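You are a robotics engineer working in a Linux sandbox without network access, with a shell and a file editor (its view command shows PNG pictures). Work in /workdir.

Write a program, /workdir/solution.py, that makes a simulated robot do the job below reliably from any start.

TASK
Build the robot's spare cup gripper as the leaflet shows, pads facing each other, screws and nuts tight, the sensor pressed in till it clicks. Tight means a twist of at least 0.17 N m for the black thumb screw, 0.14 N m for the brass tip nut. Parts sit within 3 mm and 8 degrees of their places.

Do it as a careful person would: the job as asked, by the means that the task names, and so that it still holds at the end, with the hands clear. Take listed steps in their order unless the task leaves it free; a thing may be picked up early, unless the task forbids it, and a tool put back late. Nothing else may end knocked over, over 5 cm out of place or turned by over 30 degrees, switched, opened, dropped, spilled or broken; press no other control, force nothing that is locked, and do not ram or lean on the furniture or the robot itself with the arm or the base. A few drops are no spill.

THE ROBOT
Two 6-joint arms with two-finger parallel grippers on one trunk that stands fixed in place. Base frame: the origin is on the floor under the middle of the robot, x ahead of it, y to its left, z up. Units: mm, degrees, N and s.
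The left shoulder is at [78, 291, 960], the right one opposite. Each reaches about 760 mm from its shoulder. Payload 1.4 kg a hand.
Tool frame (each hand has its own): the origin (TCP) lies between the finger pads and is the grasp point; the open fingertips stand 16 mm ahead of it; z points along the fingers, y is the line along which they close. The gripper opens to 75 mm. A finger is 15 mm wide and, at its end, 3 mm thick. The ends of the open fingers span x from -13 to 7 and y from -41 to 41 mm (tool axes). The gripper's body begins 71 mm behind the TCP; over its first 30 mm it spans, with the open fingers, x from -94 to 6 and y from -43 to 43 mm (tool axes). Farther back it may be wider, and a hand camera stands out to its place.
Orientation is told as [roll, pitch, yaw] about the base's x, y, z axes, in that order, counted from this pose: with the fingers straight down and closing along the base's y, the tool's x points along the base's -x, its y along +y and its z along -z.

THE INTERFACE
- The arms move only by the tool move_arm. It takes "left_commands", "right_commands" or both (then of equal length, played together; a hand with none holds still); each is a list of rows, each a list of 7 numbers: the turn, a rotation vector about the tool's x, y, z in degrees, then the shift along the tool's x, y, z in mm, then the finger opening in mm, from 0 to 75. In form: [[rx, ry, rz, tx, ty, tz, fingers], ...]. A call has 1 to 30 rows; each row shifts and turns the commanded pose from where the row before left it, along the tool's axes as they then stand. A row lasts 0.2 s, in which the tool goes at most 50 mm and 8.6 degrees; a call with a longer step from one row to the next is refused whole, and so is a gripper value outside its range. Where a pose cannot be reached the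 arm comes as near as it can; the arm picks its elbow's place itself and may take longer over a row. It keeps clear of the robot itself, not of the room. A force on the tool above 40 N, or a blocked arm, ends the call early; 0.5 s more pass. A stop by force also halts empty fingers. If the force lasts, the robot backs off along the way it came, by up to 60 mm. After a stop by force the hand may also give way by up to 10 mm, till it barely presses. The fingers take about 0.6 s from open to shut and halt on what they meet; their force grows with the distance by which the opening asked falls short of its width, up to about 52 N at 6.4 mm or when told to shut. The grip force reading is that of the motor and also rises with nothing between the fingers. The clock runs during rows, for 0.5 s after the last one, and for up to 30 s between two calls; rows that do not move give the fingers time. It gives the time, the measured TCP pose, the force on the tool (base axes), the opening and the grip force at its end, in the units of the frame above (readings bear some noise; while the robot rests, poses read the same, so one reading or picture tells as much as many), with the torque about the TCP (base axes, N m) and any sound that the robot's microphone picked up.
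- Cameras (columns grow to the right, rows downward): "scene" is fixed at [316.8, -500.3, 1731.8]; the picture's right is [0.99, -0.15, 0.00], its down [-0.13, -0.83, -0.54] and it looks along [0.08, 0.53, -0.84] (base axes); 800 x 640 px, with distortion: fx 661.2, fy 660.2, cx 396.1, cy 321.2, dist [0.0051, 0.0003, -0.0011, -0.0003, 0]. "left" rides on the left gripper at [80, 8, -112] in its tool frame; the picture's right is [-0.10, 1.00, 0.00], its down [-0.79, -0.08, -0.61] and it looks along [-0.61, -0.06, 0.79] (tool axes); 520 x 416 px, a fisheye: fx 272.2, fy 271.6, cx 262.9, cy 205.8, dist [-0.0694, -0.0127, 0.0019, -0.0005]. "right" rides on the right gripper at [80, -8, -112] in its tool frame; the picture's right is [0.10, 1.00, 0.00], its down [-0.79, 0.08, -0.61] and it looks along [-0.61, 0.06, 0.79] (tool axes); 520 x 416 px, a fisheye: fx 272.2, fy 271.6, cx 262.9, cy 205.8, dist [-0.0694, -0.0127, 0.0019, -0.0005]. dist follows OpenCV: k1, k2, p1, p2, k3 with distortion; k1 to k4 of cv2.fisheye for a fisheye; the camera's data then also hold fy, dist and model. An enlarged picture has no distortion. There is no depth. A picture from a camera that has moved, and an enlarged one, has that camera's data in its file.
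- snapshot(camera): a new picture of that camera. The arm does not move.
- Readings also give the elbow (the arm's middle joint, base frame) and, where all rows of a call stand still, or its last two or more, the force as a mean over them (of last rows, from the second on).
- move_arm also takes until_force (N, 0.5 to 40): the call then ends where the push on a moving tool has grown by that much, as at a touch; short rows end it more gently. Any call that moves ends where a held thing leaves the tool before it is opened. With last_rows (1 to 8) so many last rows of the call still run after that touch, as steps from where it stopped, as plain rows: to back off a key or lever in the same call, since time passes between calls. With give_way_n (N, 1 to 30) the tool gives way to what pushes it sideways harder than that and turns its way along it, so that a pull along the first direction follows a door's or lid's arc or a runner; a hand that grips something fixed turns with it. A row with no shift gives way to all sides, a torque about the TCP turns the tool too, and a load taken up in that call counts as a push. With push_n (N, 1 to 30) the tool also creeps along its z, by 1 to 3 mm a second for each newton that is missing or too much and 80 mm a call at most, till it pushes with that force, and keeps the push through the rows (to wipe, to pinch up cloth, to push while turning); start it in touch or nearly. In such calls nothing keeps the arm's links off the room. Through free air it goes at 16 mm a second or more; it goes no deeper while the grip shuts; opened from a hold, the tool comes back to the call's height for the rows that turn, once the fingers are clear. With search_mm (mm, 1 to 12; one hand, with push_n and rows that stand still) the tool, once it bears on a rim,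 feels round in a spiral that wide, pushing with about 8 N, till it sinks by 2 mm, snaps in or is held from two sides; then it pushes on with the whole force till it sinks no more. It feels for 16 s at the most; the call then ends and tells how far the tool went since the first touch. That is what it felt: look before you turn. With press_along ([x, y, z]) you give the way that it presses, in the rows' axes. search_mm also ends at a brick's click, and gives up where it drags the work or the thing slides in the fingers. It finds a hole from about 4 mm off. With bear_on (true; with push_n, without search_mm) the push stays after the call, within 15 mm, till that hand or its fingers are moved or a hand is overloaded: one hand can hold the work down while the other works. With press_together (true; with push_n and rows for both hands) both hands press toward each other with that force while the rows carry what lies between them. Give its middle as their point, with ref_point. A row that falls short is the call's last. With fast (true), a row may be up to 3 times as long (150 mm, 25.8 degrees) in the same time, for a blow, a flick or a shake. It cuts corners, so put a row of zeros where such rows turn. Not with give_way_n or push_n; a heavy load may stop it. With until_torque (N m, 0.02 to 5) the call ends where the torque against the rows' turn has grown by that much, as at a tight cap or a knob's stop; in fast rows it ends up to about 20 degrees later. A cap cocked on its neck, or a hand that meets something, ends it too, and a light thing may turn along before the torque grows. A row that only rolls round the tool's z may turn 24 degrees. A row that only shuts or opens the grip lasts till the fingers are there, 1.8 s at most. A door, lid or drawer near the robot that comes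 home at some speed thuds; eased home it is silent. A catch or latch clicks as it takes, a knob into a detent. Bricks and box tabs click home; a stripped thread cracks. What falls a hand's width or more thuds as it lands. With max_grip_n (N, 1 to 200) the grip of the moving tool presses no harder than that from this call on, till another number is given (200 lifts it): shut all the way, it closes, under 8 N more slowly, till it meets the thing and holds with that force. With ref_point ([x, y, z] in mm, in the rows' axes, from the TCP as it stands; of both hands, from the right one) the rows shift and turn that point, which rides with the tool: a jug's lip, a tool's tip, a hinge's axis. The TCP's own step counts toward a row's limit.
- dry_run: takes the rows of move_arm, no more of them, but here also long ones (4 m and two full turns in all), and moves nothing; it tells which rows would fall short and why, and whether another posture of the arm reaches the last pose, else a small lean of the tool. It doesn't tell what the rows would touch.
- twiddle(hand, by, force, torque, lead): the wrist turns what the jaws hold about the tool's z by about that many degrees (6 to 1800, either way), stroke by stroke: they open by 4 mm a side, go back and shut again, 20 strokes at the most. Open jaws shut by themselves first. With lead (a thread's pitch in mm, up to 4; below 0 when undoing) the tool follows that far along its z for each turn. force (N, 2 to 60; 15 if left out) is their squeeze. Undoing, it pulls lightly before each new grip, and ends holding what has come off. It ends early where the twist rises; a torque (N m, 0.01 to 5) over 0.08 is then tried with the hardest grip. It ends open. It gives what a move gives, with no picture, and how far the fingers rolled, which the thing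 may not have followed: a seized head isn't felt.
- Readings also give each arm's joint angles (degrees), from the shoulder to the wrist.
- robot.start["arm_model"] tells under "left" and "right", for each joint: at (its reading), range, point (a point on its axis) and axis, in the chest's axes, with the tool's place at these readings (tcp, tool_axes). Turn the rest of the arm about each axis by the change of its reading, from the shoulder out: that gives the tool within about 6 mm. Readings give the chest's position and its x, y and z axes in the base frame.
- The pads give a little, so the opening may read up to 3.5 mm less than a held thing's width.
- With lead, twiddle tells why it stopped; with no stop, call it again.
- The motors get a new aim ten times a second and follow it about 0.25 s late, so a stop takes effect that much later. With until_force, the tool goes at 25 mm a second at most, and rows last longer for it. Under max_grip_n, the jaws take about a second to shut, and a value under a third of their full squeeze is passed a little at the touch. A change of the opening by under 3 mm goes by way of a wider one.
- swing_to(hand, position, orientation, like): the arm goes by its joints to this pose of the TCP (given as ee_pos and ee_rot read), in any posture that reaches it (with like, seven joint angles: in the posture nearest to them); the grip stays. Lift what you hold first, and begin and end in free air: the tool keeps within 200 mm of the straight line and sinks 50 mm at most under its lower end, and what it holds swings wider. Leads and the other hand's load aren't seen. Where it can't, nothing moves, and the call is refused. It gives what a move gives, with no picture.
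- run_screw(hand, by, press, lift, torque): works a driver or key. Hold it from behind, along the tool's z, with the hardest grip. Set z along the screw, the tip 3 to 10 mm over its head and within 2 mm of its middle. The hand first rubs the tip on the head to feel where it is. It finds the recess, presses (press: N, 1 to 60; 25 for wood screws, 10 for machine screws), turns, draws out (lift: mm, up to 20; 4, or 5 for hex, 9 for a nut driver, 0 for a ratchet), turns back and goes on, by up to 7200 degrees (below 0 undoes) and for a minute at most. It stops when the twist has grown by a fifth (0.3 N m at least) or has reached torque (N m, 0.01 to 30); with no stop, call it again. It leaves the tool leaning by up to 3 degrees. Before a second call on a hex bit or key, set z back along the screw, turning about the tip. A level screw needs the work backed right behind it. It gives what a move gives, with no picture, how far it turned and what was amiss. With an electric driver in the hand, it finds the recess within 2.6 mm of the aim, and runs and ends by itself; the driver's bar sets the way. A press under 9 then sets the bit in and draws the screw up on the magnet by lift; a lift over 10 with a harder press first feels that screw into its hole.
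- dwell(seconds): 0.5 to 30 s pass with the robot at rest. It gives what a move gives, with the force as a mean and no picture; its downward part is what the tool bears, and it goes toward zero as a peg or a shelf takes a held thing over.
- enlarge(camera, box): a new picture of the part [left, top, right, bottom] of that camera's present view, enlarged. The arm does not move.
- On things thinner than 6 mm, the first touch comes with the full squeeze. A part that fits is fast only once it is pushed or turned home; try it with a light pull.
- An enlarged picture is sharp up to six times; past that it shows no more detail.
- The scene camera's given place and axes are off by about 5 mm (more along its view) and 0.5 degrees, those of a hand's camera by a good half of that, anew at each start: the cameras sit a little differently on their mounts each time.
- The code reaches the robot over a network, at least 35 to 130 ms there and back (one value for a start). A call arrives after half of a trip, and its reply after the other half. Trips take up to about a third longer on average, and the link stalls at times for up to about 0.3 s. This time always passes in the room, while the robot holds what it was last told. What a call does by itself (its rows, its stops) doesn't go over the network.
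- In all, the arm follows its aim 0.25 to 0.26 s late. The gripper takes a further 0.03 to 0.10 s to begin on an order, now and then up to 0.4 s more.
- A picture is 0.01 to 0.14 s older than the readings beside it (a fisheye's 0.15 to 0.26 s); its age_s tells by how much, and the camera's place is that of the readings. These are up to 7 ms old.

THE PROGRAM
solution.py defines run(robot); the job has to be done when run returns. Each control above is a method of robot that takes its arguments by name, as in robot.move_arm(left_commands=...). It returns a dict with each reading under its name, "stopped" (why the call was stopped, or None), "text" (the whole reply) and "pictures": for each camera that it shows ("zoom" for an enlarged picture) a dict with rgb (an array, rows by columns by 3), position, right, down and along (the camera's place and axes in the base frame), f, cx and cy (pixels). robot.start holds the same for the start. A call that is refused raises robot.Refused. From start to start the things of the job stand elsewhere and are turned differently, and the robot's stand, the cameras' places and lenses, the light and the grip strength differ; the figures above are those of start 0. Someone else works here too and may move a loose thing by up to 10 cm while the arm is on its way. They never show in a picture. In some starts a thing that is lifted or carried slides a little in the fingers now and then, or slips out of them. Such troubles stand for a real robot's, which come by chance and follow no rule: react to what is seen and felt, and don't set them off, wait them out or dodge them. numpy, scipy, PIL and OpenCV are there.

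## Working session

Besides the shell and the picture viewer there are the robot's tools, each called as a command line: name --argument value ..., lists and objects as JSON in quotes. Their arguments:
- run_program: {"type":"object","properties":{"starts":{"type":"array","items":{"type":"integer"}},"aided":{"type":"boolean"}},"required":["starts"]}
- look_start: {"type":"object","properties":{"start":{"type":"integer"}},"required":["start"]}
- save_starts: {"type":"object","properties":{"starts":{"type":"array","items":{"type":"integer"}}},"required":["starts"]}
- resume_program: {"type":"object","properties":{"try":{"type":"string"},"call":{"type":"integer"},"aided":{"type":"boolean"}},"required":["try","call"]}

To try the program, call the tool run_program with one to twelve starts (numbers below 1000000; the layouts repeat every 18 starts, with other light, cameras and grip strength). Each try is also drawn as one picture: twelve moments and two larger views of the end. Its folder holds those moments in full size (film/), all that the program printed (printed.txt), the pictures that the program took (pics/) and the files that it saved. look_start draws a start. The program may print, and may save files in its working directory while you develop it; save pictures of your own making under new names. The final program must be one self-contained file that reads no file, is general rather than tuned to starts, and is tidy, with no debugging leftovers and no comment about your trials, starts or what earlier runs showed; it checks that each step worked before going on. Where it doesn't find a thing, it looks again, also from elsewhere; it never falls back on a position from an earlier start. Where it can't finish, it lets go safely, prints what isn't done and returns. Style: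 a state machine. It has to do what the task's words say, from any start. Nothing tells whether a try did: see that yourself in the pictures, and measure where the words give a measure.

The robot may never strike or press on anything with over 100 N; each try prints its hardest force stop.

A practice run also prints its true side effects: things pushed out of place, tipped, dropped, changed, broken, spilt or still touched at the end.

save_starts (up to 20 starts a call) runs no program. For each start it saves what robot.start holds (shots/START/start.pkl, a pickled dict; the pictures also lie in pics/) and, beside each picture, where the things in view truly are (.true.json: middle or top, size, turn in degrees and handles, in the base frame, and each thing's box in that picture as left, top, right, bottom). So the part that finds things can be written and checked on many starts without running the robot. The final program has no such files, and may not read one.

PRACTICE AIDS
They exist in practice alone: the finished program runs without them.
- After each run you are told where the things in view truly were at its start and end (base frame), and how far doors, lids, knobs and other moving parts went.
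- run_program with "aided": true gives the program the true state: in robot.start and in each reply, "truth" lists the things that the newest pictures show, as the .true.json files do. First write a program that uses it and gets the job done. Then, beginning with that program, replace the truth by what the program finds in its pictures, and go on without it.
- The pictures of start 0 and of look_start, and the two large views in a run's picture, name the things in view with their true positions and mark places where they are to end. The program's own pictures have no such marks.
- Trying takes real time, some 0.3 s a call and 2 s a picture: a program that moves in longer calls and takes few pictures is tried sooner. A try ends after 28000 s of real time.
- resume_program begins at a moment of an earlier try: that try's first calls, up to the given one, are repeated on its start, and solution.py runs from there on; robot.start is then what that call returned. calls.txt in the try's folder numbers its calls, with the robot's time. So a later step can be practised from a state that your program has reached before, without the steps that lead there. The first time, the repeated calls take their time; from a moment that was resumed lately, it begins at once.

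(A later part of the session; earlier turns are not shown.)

```bash
cd /workdir && cat src/ma_skills.py
```

```text
from m9_plan import *
def log(*a): pass


# ----------------------------------------------------------------------------
# Carrying out one move
# ----------------------------------------------------------------------------

class Handling:
    def __init__(self, cell, move):
        self.cell, self.move = cell, move
        self.arm, self.part, self.kind, self.hold, self.seat = move.arm, move.part, move.part.kind, move.hold, move.seat
        self.group = [(self.kind.shape, np.eye(4))]
        self.misses = self.retakes = 0

    # Picking up

    def grip_pose(self, rise=0.0):
        """The tool's pose for the planned hold, on the part as it was last seen."""
        seen = self.kind.nearest(self.part.frame, self.move.start)
        axes = flat(yaw=yaw_of(seen @ inv(self.move.start))) @ self.move.start @ self.hold.tool
        return pose((seen @ self.hold.tool)[:3, 3] + UP * rise, axes[:3, :3])

    def headroom(self, tool):
        """How far the tool has to rise till its fingertips are over the part."""
        return self.part.corners()[:, 2].max() - apply(tool, jaws_shape(self.hold.width).corners())[:, 2].min()

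    def recognise(self):
        """Look anew at whatever lies where the part is thought to be. Returns what is amiss, or None."""
        cell, part = self.cell, self.part
        view = self.arm.view(part.corners(), 60 if self.kind is DOWEL else 30)
        if self.kind is not DOWEL or tilt_of(part.frame) > 45:
            cell.parts.remove(part)
            around = part.centre() + grid((-45, 45), (-45, 45), (0,))
            kinds = [kind for kind in KINDS if kind is self.kind or kind is not DOWEL and (cell.loose(kind) or cell.lacking(kind))]
            seen = Scan(cell, view, part.centre()).parts(kinds, np.vstack([around, part.corners()]))
            for other in sorted(seen, key=lambda other: norm(other.centre() - part.centre()))[:1]:
                if norm(other.centre() - part.centre()) > 15:
                    break
                if other.kind is not self.kind or gap(self.kind.nearest(other.frame, part.frame), part.frame)[1] > 10:
                    return "the %s lies otherwise than was thought" % other.kind.name
                cell.parts.remove(other)
                part.frame = other.frame
            cell.parts.append(part)
        if not self.refit(view, 12 if self.kind is DOWEL else 8):
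            cell.parts.remove(part)
            return "the %s is not where it was seen" % self.kind.name
        return None

    def refit(self, view, reach):
        """Measure the part's place more finely. Returns False if it is plain that the part is not there."""
        part, group = self.part, list(self.group)
        blockers = self.cell.blockers(part)
        if self.cell.level_at(part.centre(), DOWEL) > TABLE:
            group.append((BOARD.shape, inv(part.frame) @ self.cell.fixtures["board"][1]))
            blockers = [blocker for blocker in blockers if blocker[0] is not BOARD.shape]
        slack = slack_about(part.frame, pose(part.centre()), (reach, reach, 1.0 if reach > 5 else 0.2, 0.5, 0.5, 3))
        found = search([view], group, [part.frame], reach, slack, blockers)
        if found.score > 0.33:
            part.frame = found.frame
            if len(group) > 1:
                self.cell.fixtures["board"] = BOARD.shape, found.frame @ group[1][1]
        return found.score > 0.33 or found.count < 15

    def holding(self):
        width, leeway = self.hold.width, 4 * self.hold.rough
        return max(1.2, width - 5 - 2 * leeway) < self.arm.opening < width + 2 + leeway

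    def close(self, astray):
        """Shut the jaws on the part, which lies so far from where the hold wants it. Returns whether they have it."""
        arm = self.arm
        arm.set_jaws(0, max_grip_n=200)
        if not self.holding():
            arm.set_jaws(self.hold.width + 2 * Planner.SIDE_ROOM)
            arm.rise(self.headroom(arm.tool()) + 16)
            return False
        arm.held, arm.grasp = self.part, step(step_of(astray) * (1, 0, 1, 0, 1, 0)) @ inv(self.hold.tool)
        return True

    def pick(self):
        arm, part = self.arm, self.part
        lift = self.headroom(self.grip_pose()) + 16
        arm.travel(self.grip_pose(lift), self.hold.width + 2 * Planner.SIDE_ROOM)
        if amiss := self.recognise():
            raise Setback(amiss)
        arm.settle(self.grip_pose(lift - 10), 1.5)
        arm.settle(self.grip_pose(4), 1.0)
        self.refit(arm.view(part.corners(), 25 if self.kind is DOWEL else 8), 4)
        arm.settle(self.grip_pose())
        if not self.close(inv(arm.tool()) @ self.kind.nearest(part.frame, self.move.start) @ self.hold.tool):
            raise Setback("the jaws did not close on the %s" % self.kind.name)
        part.outlook = 0.0
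        arm.rise(30, 4.0)
        self.check_held()

    def check_held(self):
        if not self.holding():
            raise Setback("the %s slipped out of the jaws" % self.kind.name)

    # Looking at the held part

    def held_frame(self):
        return self.arm.tool() @ self.arm.grasp

    def sight_held(self, views, reach):
        """Find the part between the jaws, in which it may have slid or swung."""
        arm, tool = self.arm, self.arm.tool()
        pivot = tool @ flat(z=10)
        blockers = self.cell.blockers(self.part)
        slack = slack_about(self.held_frame(), pivot, (reach / 3, 0.4, reach / 3, 0.7, reach / 2, 1.5))
        found = fit(views, self.group, self.held_frame(), slack, blockers, (8, 4))
        if found.score < 0.45 and found.count > 25:
            frames = [pivot @ spin(y=pitch) @ inv(pivot) @ self.held_frame() for pitch in span(30, 6)]
            slack = slack_about(self.held_frame(), pivot, (4, 0.6, 4, 1, 6, 2))
            rival = search(views, self.group, frames, 8, slack, blockers, level=False, keep=3)
            if rival.score > found.score + 0.12 and rival.count > 0.6 * found.count:
                found = rival
        if found.score > 0.33:
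            log('grasp change', step_of(inv(pivot) @ found.frame @ inv(self.held_frame()) @ pivot))
            arm.grasp = inv(tool) @ found.frame
        return found.score > 0.33

    def sight(self, reach=2.0):
        """Measure anew where the hand, the held part and its seat are."""
        self.check_held()
        views = self.cell.sight_seat(self.arm, self.seat, apply(self.held_frame(), self.kind.shape.corners()), reach)
        return self.sight_held(views, reach)

    # Putting in

    def goal(self):
        return self.kind.nearest(self.seat.frame(self.cell.housing), self.move.end)

    def foot(self):
        """The middle of the end that goes in first, in the part's own frame."""
        return UP * self.kind.height * (self.move.end[2, 2] < 0)

    def sole(self):
        """Points round that middle."""
        corners = self.kind.shape.corners()
        return corners[np.abs(corners[:, 2] - self.foot()[2]) < 1] * (0.75, 0.75, 0) + self.foot()

    def offset(self):
        return apply(self.held_frame(), self.foot()) - apply(self.goal(), self.foot())

    def height(self):
        """How far the part still has to go down, where it is highest."""
        return (apply(self.held_frame(), self.sole()) - apply(self.goal(), self.sole()))[:, 2].max()

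    def aside(self):
        """How far beside the seat to aim: farther with each miss, and mostly along the line of sight, which is least sure."""
        along = unit((self.arm.tool()[:3, :3] @ self.arm.mount[:3, 3])[:2])
        reach, angle = max(self.misses - 1, 0), np.radians(137.5 * (self.misses - 2))
        return min(0.3 * reach, 1.6) * np.cos(angle) * along + min(0.2 * reach, 0.7) * np.sin(angle) * along[::-1] * (1, -1)

    def tool_for(self, height):
        return shifted(self.goal(), (*self.aside(), height)) @ inv(self.arm.grasp)

    def check_grasp(self):
        """The hand follows a part that has swung in the jaws only as far as it has reach and room."""
        tool, swung = self.tool_for(self.seat.rest), norm(self.arm.grasp[:3, 2] - self.hold.tool[2, :3])
        if swung > 0.1 and (swung > 0.45 or self.cell.strain(self.arm, tool[None], self.seat.top + 14)[0] == np.inf
                            or self.cell.room(self.arm.solids(tool)[:2], 1) < 0.5):
            raise Setback("the %s has swung in the jaws" % self.kind.name)

    def bring(self, height, within):
        self.check_grasp()
        self.arm.settle(self.tool_for(height), within, 4, apply(self.arm.grasp, self.sole()), 4.0)

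    def sink(self, height, pace=1.2):
        """Push the part down to this height, and return the height that it is then seen at."""
        self.check_grasp()
        self.arm.steer(self.tool_for(height), pace, free=False, until_force=16)
        self.sight()
        log('DIP', self.misses, round(height, 1), step_of(inv(self.goal()) @ self.held_frame()), self.arm.force)
        return self.height() if norm(self.offset()[:2]) < 4 else np.inf

    def lift(self, height):
        self.arm.rise(max(height - self.offset()[2], 1), 3.0)

    def enter(self, entry):
        """Get past one close fit: hover over it, dip, and look whether the part went in."""
        rest = self.seat.rest
        while self.misses < 12:
            self.bring(entry + 3, 1.5)
            for _ in range(3):
                self.sight()
                log('align', self.offset(), turn_of((self.held_frame() @ inv(self.goal()))[:3, :3]))
                close = norm(self.offset()[:2] - self.aside()) < 1.8
                self.bring(entry + 2, 0.6)
                if close:
                    break
            for depth in (4, 7):
                height = self.sink(max(entry - depth, rest - 2))
                if height < max(entry - 3, rest + 1.3):
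                    return
                if height > entry - 1:
                    break
            self.misses += 1
            self.lift(entry + 3)
        raise Setback("the %s does not go in" % self.kind.name)

    def lower(self):
        """Bring a part that has entered all the way down; ease it back where it cocks. Returns whether it got there."""
        for attempt in range(3):
            if self.sink(self.seat.rest - 1 - attempt, 3.0) < self.seat.rest + (3 if self.kind is SENSOR else 1.6):
                return True
            self.arm.steer(self.tool_for(self.offset()[2] + 1), free=False)
        return False

    def offer(self):
        """Carry the part over its seat and get it started."""
        self.arm.travel(self.tool_for(self.seat.top + 14))
        self.sight(5.0)
        self.cell.clicked = False
        self.bring(self.seat.top + 3, 1.0)
        for entry in self.seat.entries:
            self.enter(entry)

    def push_home(self):
        while not self.lower():
            self.misses += 3
            self.lift(self.seat.entries[-1] + 3)
            self.enter(self.seat.entries[-1])
        if self.kind is SENSOR:
            self.click_in()
        if self.seat.root().kind is RACK and self.kind is not NUT:
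            centre_rack(self.cell, self.arm, self.seat, self.sight)

    def click_in(self):
        """Press harder step by step till the catch is heard."""
        motors = self.arm.motors
        for force in (8, 14, 20, 26):
            if self.cell.clicked:
                break
            self.arm.press(motors, force)
            self.arm.press(motors, 1.5)

    def release(self):
        arm, tool = self.arm, self.arm.tool()
        self.part.frame, arm.held = self.held_frame(), None
        arm.set_jaws(self.hold.width + Planner.SIDE_ROOM)
        arm.settle(shifted(tool, UP * 2), 1.5, 2)
        arm.steer(shifted(tool, UP * (self.headroom(tool) + 12)), 6.0)

    def retake(self):
        """Take hold again of a part that has not gone all the way down."""
        tool = self.kind.nearest(self.part.frame, self.move.end) @ self.hold.tool
        self.arm.travel(shifted(tool, UP * (self.headroom(tool) + 12)), self.hold.width + 2 * Planner.SIDE_ROOM)
        self.cell.sight_seat(self.arm, self.seat, self.part.corners(), 4.0)
        self.arm.settle(shifted(tool, UP * (self.headroom(tool) + 3)), 1.0)
        self.arm.settle(shifted(tool, UP * 0.7))
        self.retakes += 1
        return self.close(inv(self.arm.tool()) @ tool)

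    # Putting down

    def give_up_part(self):
        """The part has fallen: it has to be found anew."""
        self.cell.parts.remove(self.part)
        self.arm.held = None
        self.arm.set_jaws(self.hold.width + Planner.SIDE_ROOM)

    def draw_out(self):
        """Lift the part clear of its seat. Returns False if it is caught there."""
        if not self.seat or norm(self.offset()[:2]) > 25:
            return True
        self.arm.relax()
        self.arm.steer(shifted(self.arm.tool(), UP * max(self.seat.top + 14 - self.offset()[2], 1)), 3.0, False, until_force=20)
        return self.offset()[2] > self.seat.top + 6

    def set_down(self, end):
        """Lay the part down, to be taken up again in another way. If it has swung far, the table sets it straight."""
        arm = self.arm
        if not self.hold.rough:
            self.sight_held([arm.view(apply(self.held_frame(), self.kind.shape.corners()))], 4.0)
        planned = end @ self.hold.tool
        for share in (1, 0.6, 0.3, 0):
            tool = blend(planned, end @ inv(arm.grasp), share)
            lowest = [apply(frame, self.kind.shape.corners())[:, 2].min() for frame in (end, tool @ arm.grasp)]
            tool = shifted(tool, UP * (lowest[0] - lowest[1]))
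            if self.cell.strain(arm, tool[None], 40)[0] < np.inf and self.cell.room(arm.solids(tool)[1:2], 4) >= 4:
                break
        arm.travel(shifted(tool, UP * 25))
        self.check_held()
        arm.settle(shifted(tool, UP * 12), 0.7 if self.kind is DOWEL else 1.5)
        arm.steer(shifted(tool, UP * -3.5), 1.5, False, until_force=14)
        arm.relax()
        self.release()
        self.part.frame = shifted(end, (self.part.frame - end)[:3, 3] * (1, 1, 0))
        self.recognise()


def rack_astray(cell, arm, seat, height=30):
    """How far the post of the rack under a seat has slid along the housing, at this height."""
    rack = seat.root()
    frame = rack.part.frame if rack.part else arm.tool() @ arm.grasp
    return (apply(frame, UP * height) - rack.home(cell.housing)[:3, 3]) @ cell.housing[:3, 0]


def centre_rack(cell, arm, seat, sight):
    """A rack slides easily; push it back to its place by the part that the hand holds."""
    if abs(rack_astray(cell, arm, seat)) < 1.3:
        return
    for _ in range(8):
        astray = rack_astray(cell, arm, seat)
        log('centre', astray)
        if abs(astray) < 0.8:
            break
        arm.shift(cell.housing[:3, 0] * -np.clip(astray, -2.5, 2.5), 1.0)
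        sight()
    arm.relax()


class Winding:
    """Turns a screw or nut down, stroke by stroke. At the last the jaws slip on it: their squeeze sets the twist."""

    PITCH = 1.0
    TIGHT = 0.22
    LAST_STROKE = 28

    def __init__(self, cell, seat, arm, hold, tool, stroke):
        self.cell, self.seat, self.arm, self.hold, self.stroke = cell, seat, arm, hold, stroke
        self.first = shifted(tool, -seat.frame(cell.housing)[:3, 3])
        self.foot = seat.part.frame[:3, 3]
        self.wide = hold.width + 9
        self.angle = self.unseen = 0.0
        self.idle_torques = [0.07]

    def height(self):
        return self.foot[2] - self.seat.home(self.cell.housing)[2, 3]

    def tool(self, rise=0.0):
        return orbit(shifted(self.first, self.foot + UP * rise), self.foot, [-self.angle])[0]

    def sight(self):
        found = self.cell.sight_seated(self.arm, self.seat, self.seat.part)
        frame = self.seat.frame(self.cell.housing)
        log('HEIGHT', round(self.height(), 1), step_of(inv(frame) @ found.frame), round(found.score, 2))
        height = (found.frame - frame)[2, 3] if found.score > 0.3 else self.height()
        self.seat.part.frame = shifted(frame, UP * max(height, 0))
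        self.foot, self.unseen = self.seat.part.frame[:3, 3], 0.0

    def hover(self):
        self.arm.travel(self.tool(22), self.wide)
        self.sight()

    def descend(self):
        self.arm.settle(self.tool(9), 1.0)
        self.arm.settle(self.tool(), 1.0)

    def turn_to(self, angle, opening, drift, **options):
        """Carry the jaws round to this angle, clockwise from the start of a stroke. Returns why they stopped early, or None."""
        stopped = self.arm.circle(self.tool(), self.foot, self.angle - angle, drift, opening, **options)
        self.angle = self.stroke / 2
        self.angle -= yaw_of(self.arm.tool() @ inv(self.tool()))
        return stopped

    def stroke_on(self, length, squeeze, **options):
        """Open, go back, take hold and turn, with a pull toward where the part belongs. Returns why that stopped early, or None."""
        arm, start = self.arm, (self.stroke - length) / 2
        self.turn_to(start, self.wide, np.zeros(3), max_grip_n=200)
        self.angle = start
        if self.unseen > 650:
            arm.play([])
            self.sight()
        arm.settle(self.tool(), 1.8, 3)
        drift = np.clip(self.seat.home(self.cell.housing)[:3, 3] - self.foot, (-1.5, -1.5, -0.7), (1.5, 1.5, -0.4))
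        stopped = self.turn_to(start + length, 0, drift, max_grip_n=squeeze, **options)
        turned = self.angle - start
        log('WIND', round(turned), squeeze, round(self.height(), 1), arm.torque, arm.force, arm.opening, bool(stopped))
        if abs(arm.opening + 1 - self.hold.width) > 3:
            raise Setback("the jaws lost the %s" % self.seat.kind.name)
        self.foot = self.foot + np.r_[drift[:2] * turned / length, -min(self.PITCH * turned / 360, self.height())]
        self.unseen += turned
        return stopped

    def twist(self):
        return self.arm.torque[2] - np.median(self.idle_torques)

    def run_down(self, torque):
        """Long strokes, till the twist rises or the thread should be used up."""
        for _ in range(int((self.height() / self.PITCH + 1) * 360 / self.stroke) + 1):
            if self.stroke_on(self.stroke, 36, until_torque=torque) or self.twist() > self.TIGHT:
                break
            self.idle_torques.append(self.arm.torque[2])

    def pull_tight(self):
        """Short strokes with a squeeze that grows till the twist is enough twice over. Returns False if it turns freely."""
        squeeze, enough = 36, 0
        for _ in range(6):
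            self.unseen = np.inf
            self.stroke_on(min(self.LAST_STROKE, self.stroke), squeeze)
            enough = enough + 1 if self.twist() > self.TIGHT else 0
            if self.twist() < 0.08 or enough == 2:
                break
            squeeze += 0 if enough else 4
        return enough == 2

    def wind(self):
        for torque in np.linspace(0.12, 0.2, 6):
            self.run_down(torque)
            if self.pull_tight():
                return True
        return False

    def centre(self):
        """Bring the rack back by its nut, with too light a hold to turn that."""
        self.descend()
        self.arm.set_jaws(0, max_grip_n=12)
        centre_rack(self.cell, self.arm, self.seat, self.sight)

    def withdraw(self):
        tool = self.arm.tool()
        self.arm.set_jaws(self.wide, max_grip_n=200)
        self.arm.steer(shifted(tool, UP * 22), 6.0)
```

```bash
cd /workdir && cat src/m7_cell.py
```

```text
from m6_arm import *
def log(*a): pass


# ----------------------------------------------------------------------------
# The work cell: what stands where. Everything is told relative to the housing as it was first found.
# ----------------------------------------------------------------------------

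FREE = np.array([30.0, 30, 30, 10, 10, 10])
BENCH = rect(-570, 560, -300, 190)


class Part:
    def __init__(self, kind, frame, score):
        self.kind, self.frame, self.score = kind, frame, score
        self.seat, self.outlook = None, 0.0

    def centre(self):
        return apply(self.frame, self.kind.shape.ball()[0])

    def corners(self):
        return apply(self.frame, self.kind.shape.corners())


@functools.lru_cache(None)
def platform_shape(margin=0):
    shape = Shape("platform")
    shape.block(rect(-110, 150 + margin, -420 - margin, 420 + margin), 800 - margin, 848 + margin)
    shape.block(circle(30 + margin, -40, count=8), 848, 1500)
    for y in (-300, 300):
        shape.block(circle(38 + margin, 60, y, 12), 848, 1000)
    return shape


class Cell:
    def __init__(self, robot):
        self.robot = robot
        self.arms = [Arm(self, side) for side in ("left", "right")]
        self.lens = robot.start["pictures"]["scene"]
        self.eye = camera_of(self.lens)
        self.housing = None
        self.fixtures = {"platform": (platform_shape(), np.eye(4))}
        self.parts = []
        self.working = None
        self.clicked = False

    def call(self, name, **arguments):
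        reply = getattr(self.robot, name)(**arguments)
        for arm in self.arms:
            if arm.side + "_ee_pos" in reply:
                arm.read(reply)
        for sound in re.findall("snap|click|pop", " ".join(re.findall("heard.*", reply["text"].lower()))):
            self.clicked = sound != "pop"
        return reply

    def add(self, part):
        if part.kind is BOARD:
            self.fixtures["board"] = BOARD.shape, part.frame
            self.parts += [Part(DOWEL, part.frame @ flat(x, y, 6), 0.0) for x, y in DOWEL_HOLES]
            return
        if part.kind is COVER:
            self.fixtures.setdefault("cradle", (CRADLE, part.frame))
        self.parts.append(part)

    def prune(self):
        """Where more of a kind have been seen than the kit holds, forget those that show least clearly now."""
        for kind in KINDS:
            for part in self.loose(kind) * (self.lacking(kind) < 0):
                found = self.fit_resting(kind, [part.frame], self.scene_view(part.corners(), 20), 6.0, part)
                if found.count > 40 and found.score < 0.4:
                    part.score = found.score
            while self.lacking(kind) < 0:
                self.parts.remove(min(self.loose(kind), key=lambda part: part.score))

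    def area(self, x0, x1):
        return apply(self.housing, grid((x0, x1), (-220, 190), (-HOUSING_HEIGHT, -20)))

    def loose(self, kind=None):
        held = [arm.held for arm in self.arms]
        return [part for part in self.parts if kind in (None, part.kind) and not part.seat and part not in held]

    def lacking(self, kind):
        return kind.count - sum(part.kind is kind for part in self.parts)

    def wanted(self):
        return [kind for kind in KINDS if self.lacking(kind) > 0]

    def standing(self, *left_out):
        """The shape and pose of everything that is not in a hand."""
        left_out += tuple(arm.held for arm in self.arms)
        return list(self.fixtures.values()) + [(part.kind.shape, part.frame) for part in self.parts if part not in left_out]

    def room(self, solids, enough, *left_out, floor=True):
        """The room round some solids, as far as it is less than enough. From itself the robot keeps wide open jaws off."""
        room, things = enough, self.standing(*left_out)
        centres = np.array([apply(frame, shape.ball()[0]) for shape, frame in things])
        radii = np.array([shape.ball()[1] for shape, _ in things])
        for shape, frame in solids:
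            if floor:
                room = min(room, apply(frame, shape.corners())[:, 2].min() - TABLE)
            room = min(room, clearance(jaws_shape(75) if shape.name == "jaws" else shape, frame, platform_shape(14), np.eye(4), max(room, 1.0)))
            centre, radius = shape.ball()
            for k in np.flatnonzero(norm(centres - apply(frame, centre)) < radii + radius + room):
                room = min(room, clearance(shape, frame, *things[k], max(room, 1.0)))
        return room

    def blockers(self, *left_out):
        held = [(arm.held.kind.shape, arm.tool() @ arm.grasp, 1.5) for arm in self.arms if arm.held and arm.held not in left_out]
        return held + [(shape, frame, 0.0) for shape, frame in self.standing(*left_out)]

    def scene_view(self, points=None, margin=8.0):
        box = [0, 0, *np.shape(self.lens["rgb"])[1::-1]]
        if points is not None:
            local = apply(inv(self.eye), points)
            local = np.vstack([local + corner for corner in grid((-margin, margin), (-margin, margin), (0,))])
            box = box_round(self.lens, local, np.array(box[2:]) / 6)
        picture = self.call("enlarge", camera="scene", box=box)["pictures"]["zoom"]
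        screens = [(shape, inv(self.eye) @ frame, grow + 1) for arm in self.arms for shape, frame, grow in arm.blockers()]
        return View(picture, self.eye, screens)

    def supports(self, kind):
        """What a thing of this kind may stand on above the table: the height of its top, its frame and its half sizes."""
        sizes = {"board": (16, (125, 60))} if kind is not COVER else {"board": (16, (125, 60)), "cradle": (0, (40, 30))}
        return [(self.fixtures[name][1][2, 3] + top, self.fixtures[name][1], half)
                for name, (top, half) in sizes.items() if name in self.fixtures]

    def floor(self, kind):
        return TABLE + (12 if kind is COVER and "cradle" not in self.fixtures else 0)

    def levels(self, kind):
        return [level for level, _, _ in self.supports(kind)] + [self.floor(kind)]

    def level_at(self, spot, kind):
        return max([self.floor(kind)] + [level for level, frame, half in self.supports(kind)
                                         if (np.abs(apply(inv(frame), (*spot[:2], 0))[:2]) < half).all()])

    def fit_resting(self, kind, frames, view, reach, *left_out):
        """Fit a part that rests on something level, near one of these poses."""
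        slack = slack_about(frames[0], pose(apply(frames[0], kind.shape.ball()[0])), (5, 5, 0.5, 0.4, 0.4, 10))
        return search([view], [(kind.shape, np.eye(4))], frames, reach, slack, self.blockers(*left_out), keep=min(len(frames), 3))

    # Keeping the arms apart

    def parking(self, arm):
        """The folded posture in which an arm hides least of the table from the scene camera."""
        table = np.vstack([grid(span(450, 50), span(160, 40), (-HOUSING_HEIGHT,)), grid(span(120, 10), span(30, 15), (0, 80))])
        table, choices = apply(self.housing, table), []
        for heading in (-10, -35, -60, -85, -110):
            joints = Arm.FOLDED + (heading, 0, 0, 0, 0, 0)
            solids = arm.solids(arm.tool_at(joints)) + [(arm.links(joints), np.eye(4))]
            share = np.any([hidden(table, self.eye[:3, 3], *solid) for solid in solids], 0).mean()
            choices.append((share + abs(heading + 40) * 1e-4, joints))
        return min(choices, key=lambda choice: choice[0])[1]

    def strain(self, arm, tools, rise):
        """How badly an arm works at each of these tool poses, and up to so far above them."""
        raised_tools = tools.copy()
        raised_tools[:, 2, 3] += rise
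        (joints, spare), (_, spare_above) = arm.chain.inverse(tools), arm.chain.inverse(raised_tools)
        lean = np.degrees(np.arccos(np.clip(-tools[:, 2, 2], -1, 1)))
        sight = np.degrees(np.arcsin(tools[:, 2, :3] @ unit(arm.mount[:3, 3])))
        cost = ((np.maximum(78 - joints[:, 2], 0) / 18) ** 2 + (lean / 45) ** 2 + (np.maximum(35 - sight, 0) / 20) ** 2
                + (np.maximum(20 - np.minimum(spare, spare_above + 4), 0) / 8) ** 2 + (joints[:, 5] / 200) ** 2
                + 1.5 * arm.wariness(tools))
        other = self.arms[self.arms[0] is arm]
        apart = norm((tools[:, :3, 3] - other.chain.forward(other.parked)[0][:3, 3])[:, :2])
        return np.where((spare > 7) & (spare_above > 3) & (apart > 190), cost, np.inf)

    def park(self, arm):
        if np.abs(arm.parked - arm.joints).max() > 5:
            arm.swing(arm.parked)
        arm.trim = np.eye(4)
        self.working = None

    def make_way(self, arm):
        if self.working not in (None, arm):
            self.park(self.working)
        self.working = arm

    # Finding the housing, and the cameras from it

    def housing_guesses(self, view):
        """Places where a picture shows a bright rim round a dark pocket."""
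        xs, ys, pitch = np.arange(-100, 950, 3.0), np.arange(-850, 850, 3.0), 3.0
        plan, inside = plan_view(view, flat(z=TABLE + HOUSING_HEIGHT), xs, ys)
        tone = np.log(plan.min(2) + 15).astype(np.float32)
        stencil, guesses = grid(span(120, pitch), span(120, pitch), (0,)), []
        for yaw in range(0, 180, 4):
            x, y = np.abs(apply(flat(yaw=-yaw), stencil)[:, :2]).T.reshape(2, 81, 81)
            rim, pocket = (x < 112) & (y < 27) & ((x > 79) | (y > 20)), (x < 74) & (y < 15)
            light, dark = (cv2.filter2D(tone, -1, (mask / mask.sum()).astype(np.float32)) for mask in (rim, pocket))
            uneven = cv2.filter2D(tone ** 2, -1, (rim / rim.sum()).astype(np.float32)) - light ** 2
            match = (light - dark - np.sqrt(np.abs(uneven))) * inside
            row, column = np.unravel_index(match.argmax(), match.shape)
            guesses.append((match.max(), flat(xs[row], ys[column], TABLE + HOUSING_HEIGHT, yaw)))
        guesses.sort(key=lambda guess: -guess[0])
        apart = []
        for _, frame in guesses:
            if all(gap(frame, other)[0] > 60 for other in apart):
                apart.append(frame)
        return apart[:3]

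    def find_housing(self):
        group = [(HOUSING, np.eye(4))]
        for guess in self.housing_guesses(self.scene_view()):
            view = self.scene_view(apply(guess, HOUSING.corners()), 15)
            found = search([view], group, [guess @ flat(yaw=yaw) for yaw in (-2, 0, 2)], 12, (12, 12, 8, 1, 1, 3))
            if found.score > 0.55 and found.count > 150:
                level = flat(*found.frame[:2, 3], TABLE + HOUSING_HEIGHT, yaw_of(found.frame))
                self.eye = level @ inv(fit([view], group, found.frame, FREE, reaches=(3,)).frame) @ self.eye
                self.housing = level @ flat(yaw=180 * (level[:2, 1] @ level[:2, 3] > 0))
                self.fixtures["housing"] = HOUSING, self.housing
                return True
        return False

    def find_leaflet(self):
        view, group = self.scene_view(), [(LEAFLET, np.eye(4))]
        frames = [self.housing @ flat(x, y, -HOUSING_HEIGHT, yaw) for x, y, yaw in grid(span(240, 80), (-200, -280), span(24, 3))]
        found = search([view], group, frames, 45, (30, 30, 3, 0.5, 0.5, 4), self.blockers(), keep=3)
        if found.score > 0.5:
            self.fixtures["leaflet"] = LEAFLET, found.frame
        return found.score > 0.5

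    def sight_work(self, arm, views, reach=5.0):
        """Find the hand camera from the housing in its pictures. Returns whether that worked."""
        firm = [part for part in self.parts if part.seat and part.kind is COVER]
        group = [(HOUSING, np.eye(4))] + [(part.kind.shape, inv(self.housing) @ part.frame) for part in firm]
        blockers = [blocker for blocker in self.blockers(*firm) if blocker[0] is not HOUSING]
        camera = views[0].camera
        carried = carry_step(inv(self.housing) @ camera)
        stiffness = np.linalg.inv(carried @ arm.calibration.uncertainty(arm.joints) @ carried.T * 2)
        frames = [self.housing @ flat(yaw=yaw) for yaw in span(reach / 8, 3)] if reach > 16 else [self.housing]
        found = search(views, group, frames, reach, stiffness, blockers, level=False, keep=1 + 2 * (reach > 16))
        if found.score < 0.5 or found.count < 40:
            return False
        seen_from = self.housing @ inv(found.frame) @ camera
        carried = carry_step(inv(camera) @ found.frame)
        arm.calibration.learn(arm.joints, seen_from, carried @ np.linalg.inv(found.information + stiffness / 50) @ carried.T)
        arm.trim = seen_from @ inv(arm.calibration.camera(arm.joints))
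        for view in views:
            view.camera = seen_from
        return True

    def sight_tower(self, rack, views):
        """Find a rack anew, with all that it carries: it can slide in the housing, and rock a little."""
        tower = [part for part in self.parts if part.seat and part.seat.root() is rack]
        firm = [part for part in tower if part.kind not in (PAD, NUT)]
        before, guided = rack.part.frame, rack.home(self.housing)
        group = [(part.kind.shape, inv(before) @ part.frame) for part in firm]
        steps = grid(span(7, 0.35), (-0.3, 0.3), (0,), span(1.5, 0.375), (0,), (0,))
        found = search_along(views, group, guided @ flat((inv(guided) @ before)[0, 3]), steps,
                             (8, 0.5, 0.3, 0.7, 0.6, 0.7), self.blockers(*firm))
        if found.score > 0.35:
            for part in tower:
                part.frame = found.frame @ inv(before) @ part.frame
        for part in firm:
            if part.kind is not RACK:
                nominal = part.kind.nearest(part.seat.frame(self.housing), part.frame)
                found = fit(views, [(part.kind.shape, np.eye(4))], part.frame, (0.3, 0.3, 0.2, 0.3, 0.3, 3),
                            self.blockers(part), (6, 3), nominal)
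                part.frame = found.frame if found.score > 0.4 and gap(found.frame, nominal)[0] < 1.2 else nominal
        for part in tower:
            if part.kind is PAD:
                part.frame = part.seat.frame(self.housing)

    def sight_seat(self, arm, seat, points, reach=2.0):
        """Measure anew where a hand and a seat are. Returns the views, which show these points too."""
        along = np.clip(seat.home(np.eye(4))[0, 3], -80, 80)
        wider = np.vstack([apply(self.housing, grid((along - 36, along + 36), (-28, 28), (0,))), points])
        views = [arm.view(wider, reach + 2), self.scene_view(wider)]
        if not self.sight_work(arm, views[:1], reach + 3):
            self.sight_work(arm, views[:1], 15)
        if not views[0].inside(views[0].project(points)).all() and seat.kind is not COVER:
            views.insert(0, arm.view(points, reach + 12))
        if seat.root().kind is RACK and seat.root().part:
            self.sight_tower(seat.root(), views)
        return views

    def sight_seated(self, arm, seat, part):
        """Look along a seat's axis for a part that is not held. Returns the best match."""
        views = self.sight_seat(arm, seat, apply(seat.frame(self.housing), part.kind.shape.corners()) + UP * 4, 4.0)
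        slides = span(5, 0.5) if part.kind is RACK else (0,)
        tilts = span(4, 0.5) if part.kind is COVER else (0,)
        steps = grid(slides, (0,), np.arange(-1, min(seat.entries[-1], 16) + 2, 0.4), (0,), tilts, (0,))
        slack = np.maximum((0.6, 0.6, 0, 1, 1, 2), np.ptp(steps, axis=0))
        return search_along(views, [(part.kind.shape, np.eye(4))], seat.frame(self.housing), steps, slack, self.blockers(part))

    def look_at(self, arm, seat):
        """Bring a hand's camera to where it has a free, slanting view of a seat and leaves one to the scene camera."""
        spot = apply(seat.home(self.housing), UP * (seat.kind.height - 2))
        tools, joints = arm.viewpoints(spot, (250, 320), (4, 16))
        eyes = (tools @ arm.mount)[:, :3, 3]
        for k in np.argsort(np.abs(unit(eyes - spot)[:, 2] - 0.7) + norm(joints - arm.joints) / 300)[:200]:
            screened = any(hidden(spot[None], eyes[k], *thing, 3)[0] for thing in self.standing(*self.loose(seat.kind)))
            if not screened and self.room(arm.solids(tools[k]), 25) >= 25:
                arm.travel(tools[k], within=0)
                break
        return arm

    def look_down_on(self, spot):
        """Bring a hand's camera over a spot; returns that arm, or None."""
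        for arm in sorted(self.arms, key=lambda arm: norm(spot - arm.chain.base)):
            tools, joints = arm.viewpoints(spot, (330, 400, 480), (4, 16))
            steep = unit((tools @ arm.mount)[:, :3, 3] - spot)[:, 2] - 0.001 * np.abs(joints - Chain.SQUARE)[:, 4:].sum(1)
            for k in np.argsort(-steep)[:40]:
                if steep[k] > 0.55 and tools[k, 2, 3] > TABLE + 140 and self.room(arm.solids(tools[k], 75), 35) >= 35:
                    self.calibrate(arm)
                    arm.travel(tools[k], Arm.WIDEST, 0)
                    return arm
        return None

    def calibrate(self, arm):
        """Look at the housing from all round, and at the arm's own fingers, unless that has been done."""
        if arm.calibrated:
            return
        target = self.housing[:3, 3]
        tools, joints = arm.viewpoints(target, (280, 360, 450, 560), (4, 16))
        eyes = (tools @ arm.mount)[:, :3, 3] - target
        usable = (tools[:, 2, 3] > TABLE + 165) & (unit(eyes)[:, 2] > 0.42)
        tools, joints, far = tools[usable], joints[usable], norm(eyes[usable])
        novelty, chosen = np.full(len(tools), 90.0), []
        while len(chosen) < 7 and novelty.max() > 0:
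            best = np.argmax(novelty * (1.6 - far / 500))
            if self.room(arm.solids(tools[best]), 60) >= 60:
                chosen.append(joints[best])
                novelty = np.minimum(novelty, norm((joints - joints[best]) * (2, 1.5, 1, 1, 1, 0.6)))
            novelty[best] = 0
        finger_views = []
        while chosen:
            arm.trim = np.eye(4)
            arm.swing(chosen.pop(int(np.argmin([norm(choice - arm.joints) for choice in chosen]))), 50)
            reach = (70, 45, 30, 25)[min(len(arm.calibration.sightings), 3)]
            self.sight_work(arm, [arm.view(apply(self.housing, HOUSING.corners()), reach * 0.7)], reach)
            if len(chosen) % 2:
                finger_views.append(arm.view(apply(arm.tool(), grid((6,), (-36, 36), (-25, 18)))))
                finger_views[-1].camera, finger_views[-1].screens = arm.mount, ()
        found = search(finger_views, [(jaws_shape(50), np.eye(4))], [np.eye(4)], 9, (3, 3, 3, 0.25, 0.25, 0.25), level=False, keep=3)
        if len(arm.calibration.sightings) < 4 or found.score < 0.4:
            raise Setback("the %s hand's camera could not be calibrated" % arm.side)
        arm.mount = inv(found.frame) @ arm.mount
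        arm.calibrated = True
```

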